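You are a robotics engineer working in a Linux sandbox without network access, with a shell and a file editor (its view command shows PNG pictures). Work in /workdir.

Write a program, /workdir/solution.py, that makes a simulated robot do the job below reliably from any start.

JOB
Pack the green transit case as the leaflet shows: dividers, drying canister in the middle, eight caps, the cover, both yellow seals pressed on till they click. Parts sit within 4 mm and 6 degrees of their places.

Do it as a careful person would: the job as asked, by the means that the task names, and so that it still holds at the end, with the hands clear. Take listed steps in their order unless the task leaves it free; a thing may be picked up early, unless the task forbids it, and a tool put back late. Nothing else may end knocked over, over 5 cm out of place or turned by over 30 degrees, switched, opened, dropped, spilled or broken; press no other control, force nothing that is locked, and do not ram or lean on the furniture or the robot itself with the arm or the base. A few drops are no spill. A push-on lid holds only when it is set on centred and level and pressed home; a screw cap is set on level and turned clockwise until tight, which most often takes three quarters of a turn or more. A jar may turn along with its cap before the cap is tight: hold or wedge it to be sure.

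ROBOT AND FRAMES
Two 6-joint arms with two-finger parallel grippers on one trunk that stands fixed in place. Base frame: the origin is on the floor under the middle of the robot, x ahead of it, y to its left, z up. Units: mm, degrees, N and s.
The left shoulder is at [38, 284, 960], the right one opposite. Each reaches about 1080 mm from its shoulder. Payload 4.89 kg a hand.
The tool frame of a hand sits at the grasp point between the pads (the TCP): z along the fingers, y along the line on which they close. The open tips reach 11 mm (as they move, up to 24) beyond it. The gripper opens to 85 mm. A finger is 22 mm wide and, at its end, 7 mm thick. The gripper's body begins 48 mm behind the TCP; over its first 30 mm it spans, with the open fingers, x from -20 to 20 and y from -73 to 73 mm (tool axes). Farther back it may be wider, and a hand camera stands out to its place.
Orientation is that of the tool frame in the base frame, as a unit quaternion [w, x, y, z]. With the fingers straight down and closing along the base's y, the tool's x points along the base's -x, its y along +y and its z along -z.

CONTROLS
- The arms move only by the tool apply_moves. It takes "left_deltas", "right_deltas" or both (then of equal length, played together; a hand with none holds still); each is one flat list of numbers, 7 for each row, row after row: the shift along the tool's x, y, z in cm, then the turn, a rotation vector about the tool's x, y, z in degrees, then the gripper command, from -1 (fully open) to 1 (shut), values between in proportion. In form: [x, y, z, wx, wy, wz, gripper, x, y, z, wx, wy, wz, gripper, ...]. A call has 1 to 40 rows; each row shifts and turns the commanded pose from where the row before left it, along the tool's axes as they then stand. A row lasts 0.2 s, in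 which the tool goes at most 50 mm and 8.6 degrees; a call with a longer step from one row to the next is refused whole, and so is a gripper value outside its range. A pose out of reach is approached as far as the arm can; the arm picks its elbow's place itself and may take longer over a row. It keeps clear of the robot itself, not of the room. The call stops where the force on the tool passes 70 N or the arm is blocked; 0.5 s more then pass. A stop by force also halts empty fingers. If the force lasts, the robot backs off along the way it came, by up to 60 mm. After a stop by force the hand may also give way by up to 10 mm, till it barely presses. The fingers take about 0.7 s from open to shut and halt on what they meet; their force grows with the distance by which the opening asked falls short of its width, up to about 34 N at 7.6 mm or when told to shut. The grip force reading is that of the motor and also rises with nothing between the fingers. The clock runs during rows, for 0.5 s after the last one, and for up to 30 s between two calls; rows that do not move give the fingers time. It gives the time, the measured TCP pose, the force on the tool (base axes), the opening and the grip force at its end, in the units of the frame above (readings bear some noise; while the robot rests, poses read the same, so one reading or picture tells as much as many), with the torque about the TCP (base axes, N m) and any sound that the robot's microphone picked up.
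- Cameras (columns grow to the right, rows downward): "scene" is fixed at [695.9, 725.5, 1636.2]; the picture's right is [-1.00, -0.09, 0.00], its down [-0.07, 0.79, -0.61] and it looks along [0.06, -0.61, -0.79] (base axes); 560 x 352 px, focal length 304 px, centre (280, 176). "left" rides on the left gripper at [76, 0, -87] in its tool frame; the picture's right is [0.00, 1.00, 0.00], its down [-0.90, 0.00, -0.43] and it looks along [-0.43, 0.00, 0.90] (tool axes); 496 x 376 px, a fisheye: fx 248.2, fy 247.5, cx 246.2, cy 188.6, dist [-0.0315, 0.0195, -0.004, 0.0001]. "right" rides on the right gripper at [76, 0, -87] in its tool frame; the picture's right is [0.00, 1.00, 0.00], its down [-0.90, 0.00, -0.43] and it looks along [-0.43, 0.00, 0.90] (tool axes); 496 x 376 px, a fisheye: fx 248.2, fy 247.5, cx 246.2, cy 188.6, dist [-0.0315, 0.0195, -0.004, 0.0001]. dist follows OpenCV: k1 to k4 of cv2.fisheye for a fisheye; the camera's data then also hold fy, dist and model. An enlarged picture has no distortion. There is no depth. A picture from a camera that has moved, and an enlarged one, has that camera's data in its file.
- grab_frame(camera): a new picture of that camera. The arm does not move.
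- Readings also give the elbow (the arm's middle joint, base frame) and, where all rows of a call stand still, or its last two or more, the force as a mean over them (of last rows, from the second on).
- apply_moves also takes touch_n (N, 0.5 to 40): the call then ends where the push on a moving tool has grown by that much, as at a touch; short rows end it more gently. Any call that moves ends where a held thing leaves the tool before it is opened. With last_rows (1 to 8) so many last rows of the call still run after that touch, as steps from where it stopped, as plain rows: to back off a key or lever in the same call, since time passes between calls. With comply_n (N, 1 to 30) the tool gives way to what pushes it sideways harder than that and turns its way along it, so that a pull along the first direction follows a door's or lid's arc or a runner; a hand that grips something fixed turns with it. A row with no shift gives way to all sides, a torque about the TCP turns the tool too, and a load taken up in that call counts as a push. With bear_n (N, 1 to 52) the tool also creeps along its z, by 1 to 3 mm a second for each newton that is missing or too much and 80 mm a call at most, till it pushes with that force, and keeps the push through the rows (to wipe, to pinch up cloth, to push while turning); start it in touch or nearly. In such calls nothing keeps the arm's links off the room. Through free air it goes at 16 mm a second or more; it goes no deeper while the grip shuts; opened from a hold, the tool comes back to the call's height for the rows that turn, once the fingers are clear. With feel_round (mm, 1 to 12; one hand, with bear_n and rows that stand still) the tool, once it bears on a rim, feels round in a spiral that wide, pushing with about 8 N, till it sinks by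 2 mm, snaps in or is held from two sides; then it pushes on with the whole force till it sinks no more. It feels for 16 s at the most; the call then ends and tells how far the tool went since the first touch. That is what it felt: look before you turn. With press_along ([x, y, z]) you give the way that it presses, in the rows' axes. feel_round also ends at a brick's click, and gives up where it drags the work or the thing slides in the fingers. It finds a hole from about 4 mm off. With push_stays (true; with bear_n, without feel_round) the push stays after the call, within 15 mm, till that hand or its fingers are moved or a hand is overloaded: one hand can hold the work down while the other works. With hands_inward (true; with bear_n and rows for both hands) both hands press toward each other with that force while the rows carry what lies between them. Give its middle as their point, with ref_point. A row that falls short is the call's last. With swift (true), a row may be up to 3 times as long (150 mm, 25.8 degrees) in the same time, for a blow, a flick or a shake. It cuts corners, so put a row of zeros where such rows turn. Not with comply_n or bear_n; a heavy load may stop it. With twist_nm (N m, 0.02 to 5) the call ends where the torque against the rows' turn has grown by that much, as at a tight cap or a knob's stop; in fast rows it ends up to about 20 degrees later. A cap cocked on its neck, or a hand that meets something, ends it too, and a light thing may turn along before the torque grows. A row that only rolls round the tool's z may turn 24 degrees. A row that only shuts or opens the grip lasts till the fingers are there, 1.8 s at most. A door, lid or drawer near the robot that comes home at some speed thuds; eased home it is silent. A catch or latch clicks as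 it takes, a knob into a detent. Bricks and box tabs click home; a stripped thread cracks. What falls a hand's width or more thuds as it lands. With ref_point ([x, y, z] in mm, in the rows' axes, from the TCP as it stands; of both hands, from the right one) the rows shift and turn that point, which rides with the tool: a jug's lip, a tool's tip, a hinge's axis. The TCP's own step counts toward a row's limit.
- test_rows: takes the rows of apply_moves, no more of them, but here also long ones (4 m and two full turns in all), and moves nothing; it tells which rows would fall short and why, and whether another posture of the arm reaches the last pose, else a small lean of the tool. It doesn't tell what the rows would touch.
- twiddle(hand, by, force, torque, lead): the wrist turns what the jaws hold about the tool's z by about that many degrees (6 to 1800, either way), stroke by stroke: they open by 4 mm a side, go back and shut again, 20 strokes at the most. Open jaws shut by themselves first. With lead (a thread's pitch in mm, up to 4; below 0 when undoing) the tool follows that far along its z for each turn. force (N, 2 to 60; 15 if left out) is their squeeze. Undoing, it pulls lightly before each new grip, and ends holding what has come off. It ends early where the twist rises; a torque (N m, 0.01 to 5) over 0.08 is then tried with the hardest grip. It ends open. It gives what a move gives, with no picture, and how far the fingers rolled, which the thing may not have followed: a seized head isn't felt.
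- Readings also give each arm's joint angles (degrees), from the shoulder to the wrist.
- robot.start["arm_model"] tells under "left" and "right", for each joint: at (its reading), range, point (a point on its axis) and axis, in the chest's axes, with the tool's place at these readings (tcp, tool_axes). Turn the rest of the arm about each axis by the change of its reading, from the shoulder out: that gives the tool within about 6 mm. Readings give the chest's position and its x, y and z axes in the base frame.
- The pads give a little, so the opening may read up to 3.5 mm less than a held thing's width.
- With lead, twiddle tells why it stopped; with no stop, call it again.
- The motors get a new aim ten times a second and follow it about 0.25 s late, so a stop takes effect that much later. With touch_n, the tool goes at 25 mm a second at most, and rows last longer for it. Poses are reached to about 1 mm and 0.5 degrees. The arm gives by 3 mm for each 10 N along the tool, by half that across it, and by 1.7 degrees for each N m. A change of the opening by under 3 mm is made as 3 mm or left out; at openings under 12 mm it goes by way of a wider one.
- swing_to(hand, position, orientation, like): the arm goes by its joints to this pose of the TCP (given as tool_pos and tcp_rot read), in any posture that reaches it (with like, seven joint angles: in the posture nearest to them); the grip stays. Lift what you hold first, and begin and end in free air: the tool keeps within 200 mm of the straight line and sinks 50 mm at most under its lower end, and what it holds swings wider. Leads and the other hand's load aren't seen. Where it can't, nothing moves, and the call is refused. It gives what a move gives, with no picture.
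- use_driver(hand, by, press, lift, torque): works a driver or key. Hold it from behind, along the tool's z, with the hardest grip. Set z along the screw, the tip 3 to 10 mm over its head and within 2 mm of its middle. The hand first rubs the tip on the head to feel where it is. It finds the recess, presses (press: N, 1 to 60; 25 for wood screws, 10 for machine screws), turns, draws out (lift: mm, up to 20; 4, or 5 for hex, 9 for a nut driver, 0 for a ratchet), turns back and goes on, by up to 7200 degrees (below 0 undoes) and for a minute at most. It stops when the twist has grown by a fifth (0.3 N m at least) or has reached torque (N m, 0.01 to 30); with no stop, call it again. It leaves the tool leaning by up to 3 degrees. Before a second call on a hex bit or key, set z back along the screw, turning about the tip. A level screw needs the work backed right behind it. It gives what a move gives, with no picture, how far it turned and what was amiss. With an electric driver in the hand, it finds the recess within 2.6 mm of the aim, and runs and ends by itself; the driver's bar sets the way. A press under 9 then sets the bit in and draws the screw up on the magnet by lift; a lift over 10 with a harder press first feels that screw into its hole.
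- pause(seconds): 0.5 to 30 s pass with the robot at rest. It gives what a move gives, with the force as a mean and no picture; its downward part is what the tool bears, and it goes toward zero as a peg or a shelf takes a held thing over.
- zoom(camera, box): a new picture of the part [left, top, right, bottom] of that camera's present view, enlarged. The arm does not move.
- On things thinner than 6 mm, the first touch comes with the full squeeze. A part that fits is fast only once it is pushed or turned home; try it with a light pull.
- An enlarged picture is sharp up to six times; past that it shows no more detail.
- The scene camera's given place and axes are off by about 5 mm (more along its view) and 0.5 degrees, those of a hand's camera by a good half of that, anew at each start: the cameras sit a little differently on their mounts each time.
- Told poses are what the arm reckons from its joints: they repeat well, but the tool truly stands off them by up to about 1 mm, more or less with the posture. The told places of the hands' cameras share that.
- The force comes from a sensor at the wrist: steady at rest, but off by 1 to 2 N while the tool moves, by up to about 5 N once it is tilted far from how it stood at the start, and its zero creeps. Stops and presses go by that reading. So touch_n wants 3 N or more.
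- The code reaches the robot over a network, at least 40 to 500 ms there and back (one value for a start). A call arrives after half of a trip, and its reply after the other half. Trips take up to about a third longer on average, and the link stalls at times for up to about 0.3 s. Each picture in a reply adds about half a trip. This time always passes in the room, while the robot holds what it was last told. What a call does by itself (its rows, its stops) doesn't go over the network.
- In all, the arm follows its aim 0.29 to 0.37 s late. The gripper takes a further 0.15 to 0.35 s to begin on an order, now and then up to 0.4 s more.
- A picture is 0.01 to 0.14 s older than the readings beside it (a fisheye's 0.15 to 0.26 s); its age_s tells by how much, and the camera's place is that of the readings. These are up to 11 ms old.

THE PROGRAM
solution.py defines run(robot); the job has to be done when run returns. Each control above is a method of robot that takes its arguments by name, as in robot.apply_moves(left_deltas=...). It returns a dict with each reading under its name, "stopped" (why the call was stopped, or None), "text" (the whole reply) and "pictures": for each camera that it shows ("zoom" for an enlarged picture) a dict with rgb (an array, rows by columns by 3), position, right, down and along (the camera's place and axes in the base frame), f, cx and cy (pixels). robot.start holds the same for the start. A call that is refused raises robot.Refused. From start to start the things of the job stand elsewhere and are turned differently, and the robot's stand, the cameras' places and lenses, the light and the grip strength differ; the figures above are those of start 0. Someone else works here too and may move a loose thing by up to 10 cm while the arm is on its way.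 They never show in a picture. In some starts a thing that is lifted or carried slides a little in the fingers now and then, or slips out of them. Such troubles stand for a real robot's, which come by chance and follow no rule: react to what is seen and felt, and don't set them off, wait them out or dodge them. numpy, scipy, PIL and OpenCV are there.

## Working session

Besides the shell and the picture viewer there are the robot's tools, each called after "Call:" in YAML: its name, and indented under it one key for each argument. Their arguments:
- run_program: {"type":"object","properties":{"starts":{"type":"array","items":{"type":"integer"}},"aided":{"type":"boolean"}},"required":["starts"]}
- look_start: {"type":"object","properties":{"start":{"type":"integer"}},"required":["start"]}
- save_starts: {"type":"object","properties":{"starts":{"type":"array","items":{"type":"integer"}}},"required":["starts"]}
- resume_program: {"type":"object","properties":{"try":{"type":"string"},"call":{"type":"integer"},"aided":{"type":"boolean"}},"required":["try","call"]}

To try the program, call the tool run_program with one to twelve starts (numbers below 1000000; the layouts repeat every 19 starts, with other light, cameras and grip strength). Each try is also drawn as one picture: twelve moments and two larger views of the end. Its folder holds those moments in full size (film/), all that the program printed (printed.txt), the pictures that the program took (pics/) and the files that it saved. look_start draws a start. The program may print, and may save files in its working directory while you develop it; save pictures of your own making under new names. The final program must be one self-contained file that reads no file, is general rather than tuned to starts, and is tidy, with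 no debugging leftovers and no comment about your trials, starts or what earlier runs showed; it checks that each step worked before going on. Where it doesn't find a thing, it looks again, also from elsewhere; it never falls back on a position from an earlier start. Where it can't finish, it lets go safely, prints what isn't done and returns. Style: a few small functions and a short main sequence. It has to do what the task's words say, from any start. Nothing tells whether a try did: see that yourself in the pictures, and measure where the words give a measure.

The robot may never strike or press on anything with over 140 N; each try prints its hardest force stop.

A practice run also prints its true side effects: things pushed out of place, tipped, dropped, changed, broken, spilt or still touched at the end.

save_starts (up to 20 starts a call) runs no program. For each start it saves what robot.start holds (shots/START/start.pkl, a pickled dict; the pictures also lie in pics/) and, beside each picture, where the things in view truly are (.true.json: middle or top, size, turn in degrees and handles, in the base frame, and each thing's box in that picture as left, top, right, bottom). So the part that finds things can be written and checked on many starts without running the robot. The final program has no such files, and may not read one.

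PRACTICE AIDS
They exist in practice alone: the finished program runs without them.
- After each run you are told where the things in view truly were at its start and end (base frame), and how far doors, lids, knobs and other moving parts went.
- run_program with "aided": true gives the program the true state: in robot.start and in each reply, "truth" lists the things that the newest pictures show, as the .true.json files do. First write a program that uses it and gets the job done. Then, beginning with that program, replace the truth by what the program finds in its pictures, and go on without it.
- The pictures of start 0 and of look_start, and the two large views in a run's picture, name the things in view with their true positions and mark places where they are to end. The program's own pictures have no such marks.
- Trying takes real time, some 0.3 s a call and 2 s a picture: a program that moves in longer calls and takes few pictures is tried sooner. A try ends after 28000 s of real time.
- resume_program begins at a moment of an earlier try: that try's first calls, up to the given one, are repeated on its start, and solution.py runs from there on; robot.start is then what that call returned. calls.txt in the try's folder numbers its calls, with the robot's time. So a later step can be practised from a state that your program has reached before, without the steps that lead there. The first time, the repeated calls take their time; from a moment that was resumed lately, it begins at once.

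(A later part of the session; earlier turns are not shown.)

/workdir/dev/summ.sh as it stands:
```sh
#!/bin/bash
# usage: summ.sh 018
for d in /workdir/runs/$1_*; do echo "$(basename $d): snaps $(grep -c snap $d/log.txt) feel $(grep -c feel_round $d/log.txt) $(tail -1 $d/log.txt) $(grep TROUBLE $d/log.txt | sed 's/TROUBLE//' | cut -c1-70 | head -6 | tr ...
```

Call:
run_program:
  starts: [35,36,37,38,39,40,41,42,43,44,53,52]
  aided: true

```text
start 35: the program ran to its end; ended at 816 s after 355 calls; force stops 0; side effects: none; picture: runs/018_start35/film.png
truly, at the start (base frame, mm): transit case middle [835.0, -30.0, 775.0], turned -90.0 degrees; brown divider middle [707.0, 175.0, 767.0], turned -90.0 degrees; brown divider middle [752.0, 175.0, 767.0], turned -90.0 degrees; white divider middle [797.0, 175.0, 767.0], turned -90.0 degrees; white divider middle [842.0, 175.0, 767.0], turned -90.0 degrees; white-banded cap middle [701.0, 7.0, 779.0], turned -46.0 degrees; white-banded cap middle [690.0, -152.0, 779.0], turned -73.0 degrees; white-banded cap middle [689.0, -65.0, 779.0], turned 88.0 degrees; white-banded cap middle [991.0, -133.0, 779.0], turned 48.0 degrees; white-banded cap middle [818.0, -208.0, 785.0], turned -89.0 degrees; white-banded cap middle [819.0, -271.0, 785.0], turned -89.0 degrees; white-banded cap middle [1023.0, 8.0, 779.0], turned 168.0 degrees; white-banded cap middle [1056.0, -336.0, 779.0], turned -1.0 degrees; drying canister middle [885.0, -354.0, 778.0], turned -159.0 degrees; transit case cover middle [926.0, 371.0, 770.0], turned 18.0 degrees; yellow seal middle [739.0, -391.0, 749.0], turned -103.0 degrees
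truly, at the end (base frame, mm): transit case middle [835.0, -30.0, 775.0], turned -90.0 degrees; transit case cover middle [835.0, -30.0, 824.0], turned -90.0 degrees; yellow seal middle [835.0, -123.0, 807.0], turned -177.0 degrees; yellow seal middle [835.0, 63.0, 807.0], turned 45.0 degrees
truly, parts that move: stapler arm turns from 0 (shut) to 9 (open) degrees: -0 at the start, -0 to -0 on the way, -0 at the end
The case is packed and sealed.

start 36: the program ran to its end; ended at 841 s after 377 calls; force stops 0; side effects: none; picture: runs/018_start36/film.png
truly, at the start (base frame, mm): transit case middle [790.0, -47.0, 775.0], turned 10.0 degrees; brown divider middle [658.0, 125.0, 767.0], turned -90.0 degrees; brown divider middle [703.0, 125.0, 767.0], turned -90.0 degrees; white divider middle [748.0, 125.0, 767.0], turned -90.0 degrees; white divider middle [792.0, 125.0, 767.0], turned -90.0 degrees; white-banded cap middle [608.0, -291.0, 779.0], turned -133.0 degrees; white-banded cap middle [732.0, -498.0, 779.0], turned 73.0 degrees; white-banded cap middle [682.0, -400.0, 779.0], turned -44.0 degrees; white-banded cap middle [973.0, -405.0, 779.0], turned 31.0 degrees; white-banded cap middle [929.0, -176.0, 779.0], turned -97.0 degrees; white-banded cap middle [840.0, -450.0, 779.0], turned -131.0 degrees; white-banded cap middle [939.0, -256.0, 779.0], turned 82.0 degrees; white-banded cap middle [855.0, -322.0, 785.0], turned -90.0 degrees; drying canister middle [731.0, -182.0, 778.0], turned 48.0 degrees; transit case cover middle [881.0, 369.0, 770.0], turned 53.0 degrees; yellow seal middle [832.0, -184.0, 749.0], turned -21.0 degrees
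truly, at the end (base frame, mm): transit case middle [790.0, -47.0, 775.0], turned 10.0 degrees; transit case cover middle [790.0, -47.0, 824.0], turned 11.0 degrees; yellow seal middle [882.0, -30.0, 807.0], turned -101.0 degrees; yellow seal middle [699.0, -64.0, 807.0], turned 30.0 degrees; despatch tray middle [760.0, -290.0, 755.0], turned -90.0 degrees
Trying again: the cover is not where it was.
The case is packed and sealed.

start 37: the program ran to its end; ended at 789 s after 353 calls; force stops 0; side effects: none; picture: runs/018_start37/film.png
truly, at the start (base frame, mm): transit case middle [836.0, -32.0, 775.0], turned -94.0 degrees; brown divider middle [707.0, 175.0, 767.0], turned -90.0 degrees; brown divider middle [752.0, 175.0, 767.0], turned -90.0 degrees; white divider middle [797.0, 175.0, 767.0], turned -90.0 degrees; white divider middle [842.0, 175.0, 767.0], turned -90.0 degrees; white-banded cap middle [686.0, -134.0, 779.0], turned 23.0 degrees; white-banded cap middle [695.0, 14.0, 779.0], turned -153.0 degrees; white-banded cap middle [758.0, -243.0, 785.0], turned -89.0 degrees; white-banded cap middle [711.0, -496.0, 779.0], turned -47.0 degrees; white-banded cap middle [980.0, 10.0, 779.0], turned -153.0 degrees; white-banded cap middle [955.0, -132.0, 779.0], turned -21.0 degrees; white-banded cap middle [975.0, -351.0, 779.0], turned -2.0 degrees; white-banded cap middle [885.0, -303.0, 785.0], turned -89.0 degrees; drying canister middle [969.0, -421.0, 778.0], turned 164.0 degrees; transit case cover middle [889.0, 393.0, 770.0], turned -136.0 degrees; yellow seal middle [828.0, -398.0, 749.0], turned 41.0 degrees
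truly, at the end (base frame, mm): transit case middle [836.0, -32.0, 775.0], turned -94.0 degrees; transit case cover middle [837.0, -32.0, 824.0], turned -94.0 degrees; yellow seal middle [842.0, 61.0, 807.0], turned 144.0 degrees; yellow seal middle [830.0, -125.0, 807.0], turned 58.0 degrees
The case is packed and sealed.

start 38: the program ran to its end; ended at 1157 s after 436 calls; force stops 0; side effects: none; picture: runs/018_start38/film.png
truly, at the start (base frame, mm): transit case middle [791.0, -23.0, 775.0], turned 77.0 degrees; brown divider middle [657.0, 175.0, 767.0], turned -90.0 degrees; brown divider middle [702.0, 175.0, 767.0], turned -90.0 degrees; white divider middle [747.0, 175.0, 767.0], turned -90.0 degrees; white divider middle [792.0, 175.0, 767.0], turned -90.0 degrees; white-banded cap middle [659.0, -20.0, 779.0], turned 171.0 degrees; white-banded cap middle [631.0, -134.0, 779.0], turned -77.0 degrees; white-banded cap middle [892.0, -448.0, 779.0], turned -19.0 degrees; white-banded cap middle [649.0, -472.0, 779.0], turned 95.0 degrees; white-banded cap middle [846.0, -362.0, 779.0], turned -23.0 degrees; white-banded cap middle [792.0, -272.0, 785.0], turned -90.0 degrees; white-banded cap middle [1006.0, -311.0, 779.0], turned 44.0 degrees; white-banded cap middle [925.0, -245.0, 779.0], turned -126.0 degrees; drying canister middle [659.0, -357.0, 778.0], turned 6.0 degrees; transit case cover middle [735.0, 427.0, 770.0], turned 106.0 degrees; yellow seal middle [915.0, -134.0, 749.0], turned -173.0 degrees
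truly, at the end (base frame, mm): transit case middle [791.0, -23.0, 775.0], turned 77.0 degrees; transit case cover middle [792.0, -24.0, 824.0], turned -103.0 degrees; yellow seal middle [813.0, 67.0, 807.0], turned -111.0 degrees; yellow seal middle [770.0, -113.0, 807.0], turned -26.0 degrees
Trying again: the cover has slipped out of the hand.
Trying again: the seal is not home.
The case is packed and sealed.

start 39: the program ran to its end; ended at 823 s after 348 calls; force stops 0; side effects: none; picture: runs/018_start39/film.png
truly, at the start (base frame, mm): transit case middle [770.0, -30.0, 775.0], turned -102.0 degrees; brown divider middle [657.0, 175.0, 767.0], turned -90.0 degrees; brown divider middle [702.0, 175.0, 767.0], turned -90.0 degrees; white divider middle [747.0, 175.0, 767.0], turned -90.0 degrees; white divider middle [792.0, 175.0, 767.0], turned -90.0 degrees; white-banded cap middle [665.0, -208.0, 785.0], turned -90.0 degrees; white-banded cap middle [606.0, -186.0, 779.0], turned -77.0 degrees; white-banded cap middle [632.0, -56.0, 779.0], turned -39.0 degrees; white-banded cap middle [748.0, -488.0, 779.0], turned -43.0 degrees; white-banded cap middle [997.0, -291.0, 779.0], turned -80.0 degrees; white-banded cap middle [791.0, -271.0, 785.0], turned -90.0 degrees; white-banded cap middle [905.0, -19.0, 779.0], turned 173.0 degrees; white-banded cap middle [906.0, -121.0, 779.0], turned 113.0 degrees; drying canister middle [669.0, -409.0, 778.0], turned -165.0 degrees; transit case cover middle [866.0, 386.0, 770.0], turned 57.0 degrees; yellow seal middle [832.0, -402.0, 749.0], turned 4.0 degrees
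truly, at the end (base frame, mm): transit case middle [770.0, -30.0, 775.0], turned -102.0 degrees; transit case cover middle [770.0, -30.0, 824.0], turned -102.0 degrees; yellow seal middle [751.0, -121.0, 807.0], turned 99.0 degrees; yellow seal middle [790.0, 61.0, 807.0], turned 4.0 degrees
The case is packed and sealed.

start 40: the program ran to its end; ended at 965 s after 428 calls; force stops 0; side effects: none; picture: runs/018_start40/film.png
truly, at the start (base frame, mm): transit case middle [856.0, -99.0, 775.0], turned -92.0 degrees; brown divider middle [707.0, 125.0, 767.0], turned -90.0 degrees; brown divider middle [752.0, 125.0, 767.0], turned -90.0 degrees; white divider middle [797.0, 125.0, 767.0], turned -90.0 degrees; white divider middle [842.0, 125.0, 767.0], turned -90.0 degrees; white-banded cap middle [646.0, -283.0, 779.0], turned -32.0 degrees; white-banded cap middle [723.0, -85.0, 779.0], turned 36.0 degrees; white-banded cap middle [852.0, -476.0, 779.0], turned 81.0 degrees; white-banded cap middle [719.0, -509.0, 779.0], turned 112.0 degrees; white-banded cap middle [740.0, -402.0, 779.0], turned -17.0 degrees; white-banded cap middle [994.0, -429.0, 779.0], turned -178.0 degrees; white-banded cap middle [1015.0, -18.0, 779.0], turned -113.0 degrees; white-banded cap middle [907.0, -260.0, 785.0], turned -174.0 degrees; drying canister middle [1017.0, -219.0, 778.0], turned 149.0 degrees; transit case cover middle [844.0, 354.0, 770.0], turned -60.0 degrees; yellow seal middle [911.0, -418.0, 749.0], turned -10.0 degrees
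truly, at the end (base frame, mm): transit case middle [856.0, -99.0, 775.0], turned -92.0 degrees; brown divider middle [879.0, -100.0, 769.0], turned -92.0 degrees; brown divider middle [834.0, -98.0, 769.0], turned -92.0 degrees; white divider middle [856.0, -122.0, 769.0], turned 178.0 degrees; white divider middle [858.0, -76.0, 769.0], turned -2.0 degrees; white-banded cap middle [812.0, -97.0, 785.0], turned -64.0 degrees; white-banded cap middle [810.0, -52.0, 785.0], turned 34.0 degrees; white-banded cap middle [855.0, -145.0, 785.0], turned 139.0 degrees; white-banded cap middle [900.0, -145.0, 785.0], turned 35.0 degrees; white-banded cap middle [901.0, -101.0, 785.0], turned 57.0 degrees; white-banded cap middle [812.0, -144.0, 785.0], turned -151.0 degrees; white-banded cap middle [904.0, -56.0, 785.0], turned -84.0 degrees; white-banded cap middle [857.0, -55.0, 785.0], turned -161.0 degrees; drying canister middle [856.0, -99.0, 784.0], turned 163.0 degrees; transit case cover middle [852.0, 341.0, 770.0], turned -61.0 degrees; yellow seal middle [738.0, -151.0, 749.0], turned -141.0 degrees
Trying again: the cover does not go into its place.
Trying again: the case is not where it was.
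Trying again: the cover has shifted in the hand.
Trying again: the cover has shifted in the hand.
Trying again: the case is not where it was.
Trying again: the case is not where it was.
Not packed: cover, seal, seal

start 41: the program ran to its end; ended at 859 s after 376 calls; force stops 0; side effects: none; picture: runs/018_start41/film.png
truly, at the start (base frame, mm): transit case middle [756.0, -79.0, 775.0], turned -79.0 degrees; brown divider middle [658.0, 125.0, 767.0], turned -90.0 degrees; brown divider middle [703.0, 125.0, 767.0], turned -90.0 degrees; white divider middle [748.0, 125.0, 767.0], turned -90.0 degrees; white divider middle [792.0, 125.0, 767.0], turned -90.0 degrees; white-banded cap middle [626.0, -38.0, 779.0], turned 129.0 degrees; white-banded cap middle [612.0, -117.0, 779.0], turned 171.0 degrees; white-banded cap middle [759.0, -427.0, 779.0], turned -128.0 degrees; white-banded cap middle [643.0, -431.0, 779.0], turned 49.0 degrees; white-banded cap middle [928.0, -47.0, 779.0], turned 131.0 degrees; white-banded cap middle [867.0, -429.0, 779.0], turned -83.0 degrees; white-banded cap middle [942.0, -167.0, 779.0], turned 55.0 degrees; white-banded cap middle [855.0, -322.0, 785.0], turned -90.0 degrees; drying canister middle [780.0, -562.0, 778.0], turned -36.0 degrees; transit case cover middle [756.0, 349.0, 770.0], turned 44.0 degrees; yellow seal middle [760.0, -502.0, 749.0], turned -57.0 degrees
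truly, at the end (base frame, mm): transit case middle [756.0, -79.0, 775.0], turned -79.0 degrees; transit case cover middle [756.0, -78.0, 824.0], turned -79.0 degrees; yellow seal middle [773.0, -170.0, 807.0], turned -120.0 degrees; yellow seal middle [738.0, 13.0, 807.0], turned -56.0 degrees; despatch tray middle [760.0, -290.0, 755.0], turned -90.0 degrees
Trying again: the cover is not where it was.
The case is packed and sealed.

start 42: the program ran to its end; ended at 688 s after 232 calls; force stops 0; side effects: none; picture: runs/018_start42/film.png
truly, at the start (base frame, mm): transit case middle [892.0, -47.0, 775.0], turned -88.0 degrees; brown divider middle [757.0, 175.0, 767.0], turned -90.0 degrees; brown divider middle [802.0, 175.0, 767.0], turned -90.0 degrees; white divider middle [847.0, 175.0, 767.0], turned -90.0 degrees; white divider middle [892.0, 175.0, 767.0], turned -90.0 degrees; white-banded cap middle [750.0, -126.0, 779.0], turned 53.0 degrees; white-banded cap middle [757.0, -418.0, 779.0], turned 134.0 degrees; white-banded cap middle [867.0, -379.0, 779.0], turned 17.0 degrees; white-banded cap middle [946.0, -357.0, 779.0], turned 114.0 degrees; white-banded cap middle [892.0, -208.0, 785.0], turned -90.0 degrees; white-banded cap middle [1056.0, -250.0, 779.0], turned 166.0 degrees; white-banded cap middle [972.0, 100.0, 779.0], turned 89.0 degrees; white-banded cap middle [1029.0, -96.0, 779.0], turned -90.0 degrees; drying canister middle [859.0, -491.0, 778.0], turned 7.0 degrees; transit case cover middle [944.0, 407.0, 770.0], turned -177.0 degrees; yellow seal middle [747.0, -46.0, 749.0], turned 115.0 degrees
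truly, at the end (base frame, mm): transit case middle [892.0, -47.0, 775.0], turned -88.0 degrees; brown divider middle [915.0, -46.0, 769.0], turned -88.0 degrees; brown divider middle [870.0, -48.0, 769.0], turned -88.0 degrees; white divider middle [863.0, 179.0, 757.0], turned -90.0 degrees; white divider middle [892.0, -24.0, 769.0], turned 2.0 degrees; white-banded cap middle [750.0, -126.0, 779.0], turned 53.0 degrees; white-banded cap middle [757.0, -418.0, 779.0], turned 134.0 degrees; white-banded cap middle [867.0, -379.0, 779.0], turned 17.0 degrees; white-banded cap middle [946.0, -357.0, 779.0], turned 114.0 degrees; white-banded cap middle [892.0, -208.0, 785.0], turned -90.0 degrees; white-banded cap middle [1056.0, -250.0, 779.0], turned 166.0 degrees; white-banded cap middle [972.0, 100.0, 779.0], turned 89.0 degrees; white-banded cap middle [1029.0, -96.0, 779.0], turned -90.0 degrees; drying canister middle [859.0, -491.0, 778.0], turned 7.0 degrees; transit case cover middle [944.0, 407.0, 770.0], turned -177.0 degrees; yellow seal middle [747.0, -46.0, 749.0], turned 115.0 degrees
Trying again: the white divider has slipped out of the hand.
Trying again: no hand can take the white divider to its place.
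Trying again: no hand can take the white divider to its place.
Trying again: no hand can take the white divider to its place.
Trying again: no hand can take the white divider to its place.
Trying again: no hand can take the white divider to its place.
Not packed: white divider, canister, cap, cap, cap, cap, cap, cap, cap, cap, cover, seal, seal

start 43: the program ran to its end; ended at 801 s after 352 calls; force stops 0; side effects: none; picture: runs/018_start43/film.png
truly, at the start (base frame, mm): transit case middle [849.0, -86.0, 775.0], turned -83.0 degrees; brown divider middle [707.0, 125.0, 767.0], turned -90.0 degrees; brown divider middle [752.0, 125.0, 767.0], turned -90.0 degrees; white divider middle [797.0, 125.0, 767.0], turned -90.0 degrees; white divider middle [842.0, 125.0, 767.0], turned -90.0 degrees; white-banded cap middle [658.0, -260.0, 779.0], turned 18.0 degrees; white-banded cap middle [714.0, -414.0, 779.0], turned 30.0 degrees; white-banded cap middle [720.0, -33.0, 779.0], turned 62.0 degrees; white-banded cap middle [977.0, -371.0, 779.0], turned 145.0 degrees; white-banded cap middle [842.0, -259.0, 785.0], turned -90.0 degrees; white-banded cap middle [851.0, -421.0, 779.0], turned -75.0 degrees; white-banded cap middle [965.0, -286.0, 779.0], turned 107.0 degrees; white-banded cap middle [984.0, -75.0, 779.0], turned -55.0 degrees; drying canister middle [916.0, -479.0, 778.0], turned -104.0 degrees; transit case cover middle [816.0, 306.0, 770.0], turned -175.0 degrees; yellow seal middle [723.0, 29.0, 749.0], turned 91.0 degrees
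truly, at the end (base frame, mm): transit case middle [849.0, -85.0, 775.0], turned -83.0 degrees; transit case cover middle [849.0, -85.0, 824.0], turned 97.0 degrees; yellow seal middle [838.0, 7.0, 807.0], turned 83.0 degrees; yellow seal middle [859.0, -178.0, 807.0], turned 52.0 degrees
The case is packed and sealed.

start 44: the program ran to its end; ended at 789 s after 348 calls; force stops 0; side effects: none; picture: runs/018_start44/film.png
truly, at the start (base frame, mm): transit case middle [806.0, -15.0, 775.0], turned -91.0 degrees; brown divider middle [658.0, 175.0, 767.0], turned -90.0 degrees; brown divider middle [703.0, 175.0, 767.0], turned -90.0 degrees; white divider middle [748.0, 175.0, 767.0], turned -90.0 degrees; white divider middle [793.0, 175.0, 767.0], turned -90.0 degrees; white-banded cap middle [633.0, 65.0, 779.0], turned -64.0 degrees; white-banded cap middle [608.0, -261.0, 779.0], turned 20.0 degrees; white-banded cap middle [975.0, -223.0, 779.0], turned -3.0 degrees; white-banded cap middle [656.0, -90.0, 779.0], turned -23.0 degrees; white-banded cap middle [790.0, -193.0, 785.0], turned -88.0 degrees; white-banded cap middle [955.0, -39.0, 779.0], turned 17.0 degrees; white-banded cap middle [956.0, -169.0, 779.0], turned 175.0 degrees; white-banded cap middle [959.0, -332.0, 779.0], turned -8.0 degrees; drying canister middle [879.0, -435.0, 778.0], turned 46.0 degrees; transit case cover middle [903.0, 343.0, 770.0], turned 91.0 degrees; yellow seal middle [711.0, -436.0, 749.0], turned 100.0 degrees
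truly, at the end (base frame, mm): transit case middle [806.0, -15.0, 775.0], turned -91.0 degrees; transit case cover middle [807.0, -15.0, 824.0], turned 89.0 degrees; yellow seal middle [808.0, 78.0, 807.0], turned -114.0 degrees; yellow seal middle [804.0, -108.0, 807.0], turned 59.0 degrees
The case is packed and sealed.

start 53: the program ran to its end; ended at 946 s after 408 calls; force stops 0; side effects: none; picture: runs/018_start53/film.png
truly, at the start (base frame, mm): transit case middle [894.0, -30.0, 775.0], turned 105.0 degrees; brown divider middle [707.0, 175.0, 767.0], turned -90.0 degrees; brown divider middle [752.0, 175.0, 767.0], turned -90.0 degrees; white divider middle [797.0, 175.0, 767.0], turned -90.0 degrees; white divider middle [842.0, 175.0, 767.0], turned -90.0 degrees; white-banded cap middle [758.0, -75.0, 779.0], turned 134.0 degrees; white-banded cap middle [702.0, 41.0, 779.0], turned 173.0 degrees; white-banded cap middle [678.0, -26.0, 779.0], turned -50.0 degrees; white-banded cap middle [731.0, -440.0, 779.0], turned 8.0 degrees; white-banded cap middle [825.0, -207.0, 785.0], turned -89.0 degrees; white-banded cap middle [989.0, -437.0, 779.0], turned 140.0 degrees; white-banded cap middle [1016.0, -286.0, 779.0], turned 154.0 degrees; white-banded cap middle [890.0, -268.0, 785.0], turned -89.0 degrees; drying canister middle [760.0, -352.0, 778.0], turned 30.0 degrees; transit case cover middle [894.0, 381.0, 770.0], turned -159.0 degrees; yellow seal middle [922.0, -398.0, 749.0], turned 175.0 degrees
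truly, at the end (base frame, mm): transit case middle [893.0, -30.0, 775.0], turned 105.0 degrees; transit case cover middle [893.0, -30.0, 824.0], turned 104.0 degrees; yellow seal middle [917.0, -120.0, 807.0], turned -80.0 degrees; yellow seal middle [870.0, 59.0, 807.0], turned -69.0 degrees
Trying again: the cap has slipped out of the hand.
The case is packed and sealed.

start 52: the program ran to its end; ended at 770 s after 349 calls; force stops 0; side effects: none; picture: runs/018_start52/film.png
truly, at the start (base frame, mm): transit case middle [795.0, -102.0, 775.0], turned -14.0 degrees; brown divider middle [708.0, 125.0, 767.0], turned -90.0 degrees; brown divider middle [752.0, 125.0, 767.0], turned -90.0 degrees; white divider middle [797.0, 125.0, 767.0], turned -90.0 degrees; white divider middle [842.0, 125.0, 767.0], turned -90.0 degrees; white-banded cap middle [654.0, -261.0, 779.0], turned 85.0 degrees; white-banded cap middle [680.0, -469.0, 779.0], turned -126.0 degrees; white-banded cap middle [812.0, -413.0, 779.0], turned -134.0 degrees; white-banded cap middle [1032.0, -425.0, 779.0], turned 41.0 degrees; white-banded cap middle [842.0, -258.0, 785.0], turned -90.0 degrees; white-banded cap middle [936.0, -417.0, 779.0], turned 12.0 degrees; white-banded cap middle [1002.0, -256.0, 779.0], turned 163.0 degrees; white-banded cap middle [1042.0, -347.0, 779.0], turned 155.0 degrees; drying canister middle [758.0, -510.0, 778.0], turned 68.0 degrees; transit case cover middle [799.0, 324.0, 770.0], turned 163.0 degrees; yellow seal middle [872.0, -416.0, 749.0], turned 26.0 degrees
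truly, at the end (base frame, mm): transit case middle [795.0, -102.0, 775.0], turned -14.0 degrees; transit case cover middle [795.0, -102.0, 824.0], turned 166.0 degrees; yellow seal middle [705.0, -79.0, 807.0], turned 12.0 degrees; yellow seal middle [885.0, -125.0, 807.0], turned -170.0 degrees
The case is packed and sealed.
```

```bash
cd /workdir/runs; ../dev/summ.sh 018; awk '/PLAN cover/{p=1} p' 018_start40/log.txt | grep -v " stock" | cut -c1-200 | head -75
```

```text
018_start35: snaps 2 feel 0 355 t816 cpu 97 
018_start36: snaps 2 feel 2 377 t841 cpu 98 285 t618  the cover is not where it was;
018_start37: snaps 2 feel 2 353 t789 cpu 79 
018_start38: snaps 2 feel 2 436 t1157 cpu 111 289 t732  the cover has slipped out of the hand;380 t996  the seal is not home;
018_start39: snaps 2 feel 1 348 t823 cpu 81 
018_start40: snaps 0 feel 0 428 t965 cpu 123 313 t673  the cover does not go into its place;337 t730  the case is not where it was;358 t783  the cover has shifted in the hand;379 t833  the cover has shifted in the hand;400 t884  the case is not where it was;421 t936  the case is not where it was;
018_start41: snaps 2 feel 1 376 t859 cpu 92 285 t634  the cover is not where it was;
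018_start42: snaps 0 feel 0 232 t688 cpu 195 107 t278  the white divider has slipped out of the hand;131 t360  no hand can take the white divider to its place;154 t435  no hand can take the white divider to its place;177 t516  no hand can take the white divider to its place;200 t589  no hand can take the white divider to its place;232 t688  no hand can take the white divider to its place;
018_start43: snaps 2 feel 1 352 t800 cpu 77 
018_start44: snaps 2 feel 1 348 t789 cpu 75 
018_start52: snaps 2 feel 2 349 t770 cpu 75 
018_start53: snaps 2 feel 1 408 t946 cpu 134 191 t418  the cap has slipped out of the hand;
280 t620 PLAN cover [844.  353.3 740.    0.    0.  120. ] left tilt 42 w 16 roll 74 73 to [856.2 -99.5 794. ] cost 23.0
283 t630   fit#231 cover [105] q0.94 d [-0.8 -0.2  0.   0.   0.  -0.2] yaw-60.2 err [-0.6 -0.1 -0.6] yaw -60.0 tilt 0
284 t635     l {'touch_n': 6} [829.2 378.5 826.2] F [-1.1 -0.7  0.7] M [0.11, -0.04, 0.22] w 28.7  
285 t635   fit#232 cover [106] q0.88 d [0.2 0.3 0.  0.  0.  0.1] yaw-60.1 err [-0.3 -0.1 -0.6] yaw -60.0 tilt 0
286 t638     l {'touch_n': 6} [838.  363.5 805. ] F [-1.3 -1.   0.8] M [0.15, -0.05, 0.24] w 28.7  
287 t638   fit#233 cover [107] q0.83 d [-0.1  0.   0.   0.   0.   0. ] yaw-60.0 err [-0.3 -0.  -0.6] yaw -60.0 tilt 0
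288 t639   grip 0 w 16.1 F [-0.8 -0.7  0.9]
293 t650   fit#234 cover [108] q0.07 d [-6.1 -0.4  0.1 -0.2  4.7  0.3] yaw-91.8 err [ 0.2  3.5 -0.5] yaw -92.0 tilt 0
293 t650   fit#235 cover [109] q0.71 d [ 1.  -0.7  0.7  0.2  0.4 -0.2] yaw-92.2 err [-0.5 -1.3  0.2] yaw -92.0 tilt 0
293 t650   fit#236 cover [108, 109] q0.30 d [-6.2 -0.3  0.1 -0.1  4.9  0.4] yaw-91.7 err [ 0.3  3.6 -0.6] yaw -92.0 tilt 0
293 t650   fit#237 cover [108, 109] q0.30 d [-6.2 -0.3  0.1 -0.1  4.9  0.4] yaw-91.7 err [ 0.3  3.6 -0.6] yaw -92.0 tilt 0
293 t650   fit#238 cover [108, 109] q0.08 d [-3.3  0.2 -2.4  0.3  0.5  0.1] yaw-91.9 err [ 0.4 -1.9 -2.7] yaw -92.0 tilt 0
293 t650   fit#239 cover [108, 109] q0.30 d [ 3.3 -0.3  0.2 -0.2 -5.   0.5] yaw-91.6 err [ 0.3  3.6 -0.6] yaw -92.0 tilt 0
293 t650   fit#240 cover [108, 109] q0.05 d [-0.8  0.4 -0.6  0.3  1.2 -0.4] yaw-92.4 err [ 0.3 -8.7  1.1] yaw -92.0 tilt 0
293 t650   fit#241 cover [108, 109] q0.11 d [ 5.6  0.4 -2.9  0.4 -5.7 -0. ] yaw-92.2 err [ 0.9  7.1 -3.5] yaw -92.0 tilt 0
293 t650   fit#242 cover [108, 109] q0.29 d [-10.9  -0.3   5.3  -0.1   4.9   0.4] yaw-91.7 err [ 0.3  3.5 -0.5] yaw -92.0 tilt 0
293 t650   fit#243 cover [108, 109] q0.10 d [-4.2  0.  -0.2  0.1 -1.6 -0.1] yaw-92.1 err [ 0.1 -4.3 -6.1] yaw -92.0 tilt 0
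293 t650   fit#244 cover [108, 109] q0.30 d [-2.2 -0.2  4.4 -0.2 -5.   0.5] yaw-91.6 err [ 0.4  3.6 -0.7] yaw -92.0 tilt 0
293 t650   fit#245 cover [108, 109] q0.06 d [-1.5  0.2 -1.2  0.2 -3.  -0.2] yaw-92.1 err [ -0.  -11.   -5.8] yaw -92.0 tilt 0
293 t650   fit#246 cover [108, 109] q0.10 d [-1.1 -0.2 -2.9 -0.1 -2.8  0.3] yaw-91.8 err [ 0.5  7.3 -6.8] yaw -92.0 tilt 0
293 t650   fit#247 case [108, 109] q0.44 d [10.1  0.5  0.   0.   0.  -3.2] yaw84.8 err [0.  9.6 0. ] yaw -92.0 tilt 0
296 t653   fit#248 cover [110] q0.12 d [-8.2 -0.3  0.5 -0.3  3.3  0.5] yaw-94.7 err [ 0.6 10.  -0.2] yaw -96.0 tilt 5
296 t653   fit#249 cover [111] q0.50 d [ 5.5  1.   0.1  0.5 -2.3  0.1] yaw-95.1 err [ 0.4 -0.9 -0.6] yaw -96.0 tilt 5
296 t653   fit#250 cover [110, 111] q0.27 d [-7.  -0.8  1.3 -0.7  1.5  0.2] yaw-95.1 err [0.3 9.7 0.7] yaw -96.0 tilt 5
296 t653   fit#251 cover [110, 111] q0.27 d [-7.  -0.8  1.3 -0.7  1.5  0.2] yaw-95.1 err [0.3 9.7 0.7] yaw -96.0 tilt 5
296 t653   fit#252 cover [110, 111] q0.27 d [-16.1  -0.7   3.3  -0.5  11.5   0.2] yaw-95.1 err [0.2 9.6 0.7] yaw -96.0 tilt 5
296 t653   fit#253 cover [110, 111] q0.26 d [ 2.4 -0.9  0.9 -0.8 -8.4  0.2] yaw-95.0 err [0.3 9.7 0.6] yaw -96.0 tilt 5
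296 t653   fit#254 cover [110, 111] q0.09 d [-9.8  0.6  2.   0.5  6.4 -1. ] yaw-96.3 err [0.1 1.5 0.4] yaw -96.0 tilt 5
296 t653   fit#255 cover [110, 111] q0.06 d [ 3.4 -0.   1.7 -0.  -1.3  0.1] yaw-95.1 err [0.7 8.9 1.5] yaw -96.0 tilt 5
296 t653   fit#256 cover [110, 111] q0.26 d [-12.2  -0.6   5.9  -0.6   1.7   0.3] yaw-95.0 err [0.3 9.6 0.5] yaw -96.0 tilt 5
296 t653   fit#257 cover [110, 111] q0.27 d [-20.4  -0.5   8.8  -0.4  11.6   0.3] yaw-95.0 err [0.3 9.7 0.6] yaw -96.0 tilt 5
296 t653   fit#258 cover [110, 111] q0.26 d [-3.5 -0.8  4.6 -0.7 -8.2  0.3] yaw-95.0 err [0.2 9.6 0.5] yaw -96.0 tilt 5
296 t653   fit#259 cover [110, 111] q0.08 d [-13.3   0.7   2.9   0.6  11.5  -0.5] yaw-95.8 err [-0.2 -2.6 -4.2] yaw -96.0 tilt 5
296 t653   fit#260 cover [110, 111] q0.04 d [-1.  -0.4  1.9 -0.3 -0.   0.3] yaw-94.8 err [ 0.3  7.4 -1.9] yaw -96.0 tilt 5
296 t653   fit#261 case [110, 111] q0.45 d [6.8 1.3 0.  0.  0.  0.8] yaw85.6 err [-0.7 16.5  0. ] yaw -92.0 tilt 0
297 t655     l {'touch_n': 4} [856.6 -77.5 883.3] F [-1.  -0.7 -2.8] M [0.12, -0.1, 0.2] w 16.1 stopped in row 3 (left hand): the force on the tool changed by as much 
297 t655   LOWER gap 26.4
300 t656   fit#262 cover [112] q0.10 d [-2.3  0.1  0.1 -0.   1.6  0.1] yaw-94.5 err [ 0.7 11.  -0.1] yaw -96.0 tilt 6
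300 t656   fit#263 cover [113] q0.29 d [ 9.7  2.3 -1.2  0.4 -1.3 -0.1] yaw-94.7 err [ 1.8  0.4 -1.4] yaw -96.0 tilt 6
300 t656   fit#264 cover [112, 113] q0.26 d [ 1.  -0.5  1.  -0.2 -2.3 -0.1] yaw-94.7 err [0.1 9.8 0.8] yaw -96.0 tilt 6
300 t656   fit#265 cover [112, 113] q0.26 d [ 1.  -0.5  1.  -0.2 -2.3 -0.1] yaw-94.7 err [0.1 9.8 0.8] yaw -96.0 tilt 6
300 t656   fit#266 cover [112, 113] q0.25 d [-8.  -0.3  2.5 -0.   7.7  0.1] yaw-94.7 err [0.1 9.7 0.8] yaw -96.0 tilt 6
300 t656   fit#267 cover [112, 113] q0.25 d [ 10.3  -0.6   1.2  -0.3 -12.2  -0.3] yaw-94.7 err [0.1 9.7 0.8] yaw -96.0 tilt 6
300 t656   fit#268 cover [112, 113] q0.22 d [-15.9  -0.4   5.3  -0.   16.4   0.4] yaw-94.5 err [-0.   9.5  0.7] yaw -96.0 tilt 6
300 t656   fit#269 cover [112, 113] q0.06 d [ 7.8 -0.1  1.4 -0.  -0.9 -0.4] yaw-94.7 err [ 0.5 10.2  1.8] yaw -96.0 tilt 6
300 t656   fit#270 cover [112, 113] q0.25 d [-4.2 -0.5  5.7 -0.2 -2.3 -0.2] yaw-94.8 err [0.  9.6 0.8] yaw -96.0 tilt 6
300 t656   fit#271 cover [112, 113] q0.26 d [-12.5  -0.3   7.9  -0.    7.8   0.1] yaw-94.6 err [0.1 9.8 0.7] yaw -96.0 tilt 6
300 t656   fit#272 cover [112, 113] q0.24 d [  4.2  -0.5   4.6  -0.2 -12.   -0.2] yaw-94.6 err [0.1 9.7 0.6] yaw -96.0 tilt 6
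300 t656   fit#273 cover [112, 113] q0.14 d [-15.1  -0.1   8.8   0.1  11.5   0.4] yaw-94.5 err [ 0.   7.1 -0.5] yaw -96.0 tilt 6
300 t656   fit#274 cover [112, 113] q0.05 d [ 2.3  0.2  2.8  0.1 -1.6 -0.3] yaw-94.5 err [ 0.7 10.   0.5] yaw -96.0 tilt 6
300 t656   fit#275 case [112, 113] q0.66 d [-2.3  0.4  0.   0.   0.   0.8] yaw86.4 err [-1.2 14.3  0. ] yaw -92.0 tilt 0
301 t660     l {'touch_n': 4} [855.  -82.3 874. ] F [-3.2 -0.2 -4.6] M [-0.01, 0.06, 0.37] w 16.1 stopped in row 8 (left hand): the force on the tool changed by as much 
301 t660   LOWER gap 17.8
304 t661   fit#276 cover [114] q0.12 d [-2.   0.1  2.5 -0.  -0.8  0.1] yaw-93.6 err [ 0.6 12.2  3.8] yaw -95.0 tilt 4
304 t661   fit#277 cover [115] q0.57 d [12.   1.4 -1.5  0.7 -2.2 -0.1] yaw-93.9 err [ 0.7 -1.  -0.3] yaw -95.0 tilt 4
304 t661   fit#278 cover [114, 115] q0.27 d [-1.4 -0.1  2.8 -0.  -1.6 -0.1] yaw-93.8 err [ 0.4 12.   4.1] yaw -95.0 tilt 4
304 t661   fit#279 cover [114, 115] q0.27 d [-1.4 -0.1  2.8 -0.  -1.6 -0.1] yaw-93.8 err [ 0.4 12.   4.1] yaw -95.0 tilt 4
304 t661   fit#280 cover [114, 115] q0.27 d [-9.9  0.   4.8  0.1  8.4  0.1] yaw-93.8 err [ 0.4 12.   4.1] yaw -95.0 tilt 4
304 t661   fit#281 cover [114, 115] q0.27 d [  7.3  -0.3   2.2  -0.2 -11.5  -0.1] yaw-93.7 err [ 0.4 12.   4. ] yaw -95.0 tilt 4
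304 t661   fit#282 cover [114, 115] q0.16 d [-13.1  -0.2   6.4   0.   11.7   0.4] yaw-93.7 err [ 0.1 10.2  3.6] yaw -95.0 tilt 4
304 t661   fit#283 cover [114, 115] q0.07 d [ 8.1  0.   4.9  0.1 -3.8 -0.5] yaw-93.7 err [0.4 9.9 7.3] yaw -95.0 tilt 4
304 t661   fit#284 cover [114, 115] q0.27 d [-6.5 -0.1  7.5 -0.  -1.5  0. ] yaw-93.7 err [ 0.4 12.   4. ] yaw -95.0 tilt 4
304 t661   fit#285 cover [114, 115] q0.27 d [-14.   -0.   10.4   0.1   8.5   0.2] yaw-93.7 err [ 0.4 11.9  4. ] yaw -95.0 tilt 4
304 t661   fit#286 cover [114, 115] q0.23 d [  1.1   0.1   5.    0.1 -10.2   0.1] yaw-93.5 err [ 0.5 11.9  3.1] yaw -95.0 tilt 4
304 t661   fit#287 cover [114, 115] q0.11 d [-11.4   0.3   5.9   0.3   9.    0.3] yaw-93.8 err [ 0.2  4.8 -1.3] yaw -95.0 tilt 4
304 t661   fit#288 cover [114, 115] q0.06 d [ 2.5 -0.2  1.8 -0.1 -1.   0.3] yaw-92.8 err [0.3 9.8 1. ] yaw -95.0 tilt 4
304 t661   fit#289 case [114, 115] q0.60 d [ 2.  -1.9  0.   0.   0.   1.5] yaw87.9 err [ 0.8 16.2  0. ] yaw -92.0 tilt 0
305 t664     l {'touch_n': 4} [857.4 -80.1 878.2] F [-0.9 -0.4 -3.9] M [0.02, -0.07, 0.18] w 16.1 stopped in row 4 (left hand): the force on the tool changed by as much 
305 t664   LOWER gap 24.7
308 t665   fit#290 cover [116] q0.10 d [ 0.9  0.1  2.  -0.1 -2.5 -0.1] yaw-92.2 err [ 0.4 12.5  5.6] yaw -93.0 tilt 2
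308 t665   fit#291 cover [117] q0.56 d [13.5  1.1 -3.9  0.6 -1.2 -0.3] yaw-92.4 err [ 0.5 -0.8 -0.3] yaw -93.0 tilt 2
308 t665   fit#292 cover [116, 117] q0.25 d [ 1.2  0.1  2.   0.1 -2.6 -0.1] yaw-92.2 err [ 0.3 12.3  5.6] yaw -93.0 tilt 2
308 t665   fit#293 cover [116, 117] q0.25 d [ 1.2  0.1  2.   0.1 -2.6 -0.1] yaw-92.2 err [ 0.3 12.3  5.6] yaw -93.0 tilt 2
308 t665   fit#294 cover [116, 117] q0.25 d [-6.9  0.2  4.1  0.2  7.4  0. ] yaw-92.2 err [ 0.2 12.3  5.6] yaw -93.0 tilt 2
308 t665   fit#295 cover [116, 117] q0.24 d [  9.5   0.    1.3  -0.  -12.4  -0.2] yaw-92.2 err [ 0.3 12.3  5.5] yaw -93.0 tilt 2
```

```bash
cd /workdir/runs; awk '/PLAN seal/{p=1} p' 018_start38/log.txt | grep -v " stock" | cut -c1-200 | grep -B32 -A12 "not home"; echo; grep -B8 -A12 "slipped" 018_start42/log.txt | grep -v " stock"| cut -c1-200
```

```text
352 t917   grip 0 w 0.0 F [ 0.3  0.3 -1. ]
353 t922     r {'touch_n': 4} [814.6  74.9 842.3] F [-0.7  1.3 -0.3] M [-0.14, -0.01, 0.0] w 0.0 stopped in row 19 (right hand): the force on the tool changed by as mu 
353 t922   LOWER gap 0.7
354 t927     r {'bear_n': 28} [815.5  75.8 840.7] F [-3.2  1.7 27.8] M [-0.3, 0.03, -0.04] w 0.0  ['heard: snap']
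354 t927   PUSH gap -0.9
355 t928 PLAN seal [ 781.8 -424.6  740.     0.     0.    -0. ] right tilt 8 w 16.5 roll 4 -65 to [ 769.8 -112.8  798. ] cost 2.1
358 t939   fit#280 seal [132] q0.81 d [-0.4 -0.6  0.   0.   0.  -0. ] yaw-15.1 err [ -31.7 -492.   -58. ] yaw -111.0 tilt 0
359 t945     r {'touch_n': 6} [ 776.  -424.3  797.2] F [-1.1  0.7 -0.4] M [-0.08, -0.15, 0.03] w 30.0  
360 t945   fit#281 seal [133] q0.91 d [-0.5 -0.1  0.   0.   0.   0.1] yaw-14.9 err [ -32.2 -492.   -58. ] yaw -111.0 tilt 0
361 t948     r {'touch_n': 6} [ 778.7 -423.7  769.6] F [-0.9  1.  -0.5] M [-0.13, -0.11, 0.01] w 30.0  
362 t948   fit#282 seal [134] q0.91 d [ 0.3 -0.1  0.   0.   0.   0.1] yaw-14.8 err [ -32.  -492.2  -58. ] yaw -111.0 tilt 0
363 t951   grip 0 w 16.7 F [-1.1  0.6 -0.1]
368 t962   fit#283 closed case [135] q0.93 d [-0.3  0.5  0.   0.   0.   0. ] yaw76.6 err [-0.2  0.6  0. ] yaw 76.0 tilt 0
368 t962   fit#284 closed case [136] q0.85 d [ 1.4  0.   1.8 -0.  -0.4 -0.4] yaw76.2 err [0.5 1.7 0. ] yaw 76.0 tilt 0
368 t962   fit#285 seal [135, 136] q0.74 d [ 2.   0.3 -0.9  0.1  1.8 -0. ] yaw76.2 err [ -41.5 -178.2   66. ] yaw -111.0 tilt 0
368 t962   fit#286 closed case [135, 136] q0.88 d [-0.3  0.5  0.   0.   0.  -0. ] yaw76.6 err [-0.2  0.6  0. ] yaw 76.0 tilt 0
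371 t966   fit#287 closed case [137] q0.90 d [0.3 0.4 0.  0.  0.  0.1] yaw76.6 err [-0.5  0.9  0. ] yaw 76.0 tilt 0
371 t966   fit#288 closed case [138] q0.84 d [ 1.8 -0.4  1.9 -0.1 -0.5 -0.3] yaw76.3 err [0.4 1.8 0. ] yaw 76.0 tilt 0
371 t966   fit#289 seal [137, 138] q0.76 d [-1.1  0.3  1.5  0.1  2.1  0. ] yaw76.8 err [ -44.1 -180.4   24.6] yaw -111.0 tilt 0
371 t966   fit#290 closed case [137, 138] q0.87 d [0.3 0.4 0.  0.  0.  0. ] yaw76.6 err [-0.5  0.9  0. ] yaw 76.0 tilt 0
372 t972     r {'touch_n': 4} [ 767.6 -118.4  829.2] F [ 0.4  0.7 -0.3] M [-0.02, -0.01, 0.02] w 16.7 stopped in row 19 (right hand): the force on the tool changed by as mu 
372 t972   LOWER gap 2.3
373 t974   grip 29.5 w 30.0 F [-0.1  0.6 -1.4]
375 t978   grip 0 w 0.0 F [ 0.   1.  -1.2]
376 t982     r {'touch_n': 4} [ 770.3 -106.6  852.6] F [-0.2  0.3  0.4] M [-0.08, 0.0, 0.02] w 0.0 stopped in row 12 (right hand): the force on the tool changed by as mu 
376 t982   LOWER gap 10.8
377 t986     r {'bear_n': 28} [ 770.3 -106.8  852.1] F [-7.2 -1.6 26.7] M [0.27, 0.08, 0.07] w 0.0  
377 t986   PUSH gap 10.3
378 t990     r {'bear_n': 36} [ 770.1 -106.8  852.2] F [-9.9 -2.2 37.7] M [0.43, 0.11, 0.08] w 0.0  
378 t990   PUSH gap 10.4
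379 t994     r {'bear_n': 44} [ 770.1 -106.9  852.1] F [-12.   -2.7  43.4] M [0.5, 0.07, 0.12] w 0.0  
379 t994   PUSH gap 10.3
380 t996 TROUBLE the seal is not home
396 t1039 SEARCH seal truth [([813.0, 67.0, 807.0], -111.0, 0)]
411 t1088 SEARCH found [ 768.1 -113.1  798.     1.2    0.8   97.6]err [ -44.7 -180.     0. ] yaw -111.0 tilt 0
411 t1088 PLAN seal [ 768.1 -113.1  798.     1.2    0.8   97.6] right tilt 15 w 16.5 roll -73 -67 to [ 769.8 -112.8  798. ] cost 3.7
413 t1095   fit#309 seal [152] q0.67 d [ 0.8 -0.5  0.   0.  -0.  -0. ] yaw82.6 err [ -44.1 -179.2    0. ] yaw -111.0 tilt 0
414 t1099     r {'touch_n': 6} [ 767.6 -123.   856. ] F [ 0.3  0.9 -0.7] M [-0.08, 0.07, 0.04] w 29.3  
415 t1099   fit#310 seal [153] q0.68 d [ 0.3  0.3 -0.  -0.   0.   0.2] yaw82.8 err [ -44.4 -178.9    0. ] yaw -111.0 tilt 0
416 t1102     r {'touch_n': 6} [ 769.2 -114.5  827.7] F [0.5 1.3 0.3] M [-0.16, 0.08, 0.05] w 29.3  
417 t1102   fit#311 seal [154] q0.60 d [ 0.   0.4 -0.  -0.   0.   0.2] yaw83.0 err [ -44.7 -178.9    0. ] yaw -111.0 tilt 0
418 t1104   grip 0 w 16.7 F [0.2 1.4 0.4]
423 t1113   fit#312 closed case [155] q0.96 d [-0.5  0.5  0.   0.   0.   0.3] yaw76.7 err [0.1 0.3 0. ] yaw 77.0 tilt 0
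423 t1113   fit#313 closed case [156] q0.85 d [ 1.5  0.1  1.6 -0.1 -0.5 -0.2] yaw76.2 err [0.7 1.6 0. ] yaw 77.0 tilt 0
423 t1113   fit#314 seal [155, 156] q0.75 d [-0.6 -0.1  0.8 -0.   1.7  0. ] yaw76.2 err [ -42.9 -180.    67.9] yaw -111.0 tilt 0

98 t258 PLAN white divider [847.  174.8 744.    0.    0.  -89.9] left tilt 22 w 3 roll 89 -26 to [891.9 -69.9 746. ] cost 27.9
101 t267   fit#129 white divider [39] q0.86 d [-0.5 -0.1  0.   0.   0.  -0.1] yaw-90.0 err [-0.1  0.3  0. ] yaw -90.0 tilt 0
102 t272     l {'touch_n': 6} [846.7 191.4 820.7] F [ 0.3 -0.6 -0.7] M [0.06, 0.05, -0.02] w 16.1  
103 t272   fit#130 white divider [40] q0.92 d [0.5 0.3 0.  0.  0.  0.1] yaw-89.9 err [ 0.3 -0.3  0. ] yaw -90.0 tilt 0
104 t274     l {'touch_n': 6} [846.8 179.6 794.2] F [ 0.7 -0.8 -1.3] M [0.06, 0.1, -0.05] w 16.1  
105 t274   fit#131 white divider [41] q0.91 d [ 0.1  0.2  0.   0.   0.  -0. ] yaw-90.0 err [ 0.5 -0.3  0. ] yaw -90.0 tilt 0
106 t276   grip 0 w 2.8 F [ 0.6 -1.1 -0.9]
107 t278     l {} [852.  149.  918.3] F [-0.1 -0.6 -0.8] M [0.06, -0.01, 0.0] w 0.0 stopped in row 5 (left hand): the held thing left the tool; the comman ['stopped in row 5 (left hand): the held thin
107 t278 TROUBLE the white divider has slipped out of the hand
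122 t311 SEARCH white divider truth [([863.0, 179.0, 757.0], -90.0, 90), ([892.0, -24.0, 769.0], 2.0, 0)]
131 t360   fit#151 white divider [48, 49, 50, 51] q0.32 d [ -4.   -4.3   5.3 -18.1  -0.4   0. ] yaw-89.9 err [-13.2  -0.1  14.1] yaw -90.0 tilt 90
131 t360   fit#152 white divider [48, 49, 50, 51] q0.10 d [ 3.8 -5.3  1.  -0.8  6.5 -0.7] yaw-39.3 err [-4.8  0.1 21.8] yaw -90.0 tilt 90
131 t360   fit#153 white divider [48, 49, 50, 51] q0.23 d [ -3.2   2.9  -1.9 -11.7   0.2  -5.5] yaw-91.2 err [-17.4   3.1  14.7] yaw -90.0 tilt 90
131 t360   fit#154 white divider [48, 49, 50, 51] q0.18 d [ -1.9  -2.9  -5.6   0.2 -12.3   2.4] yaw-101.0 err [-27.1  14.1   6.2] yaw -90.0 tilt 90
131 t360   fit#155 white divider [48, 49, 50, 51] q0.96 d [ -4.7   6.3 -11.3  44.5   5.1   7. ] yaw-89.6 err [-1.1 -0.1  0.8] yaw -90.0 tilt 90
131 t360 SEARCH found [838.9 178.7 758.6 -92.    0.2 -89.6]err [-1.1 -0.1  0.8] yaw -90.0 tilt 90
```

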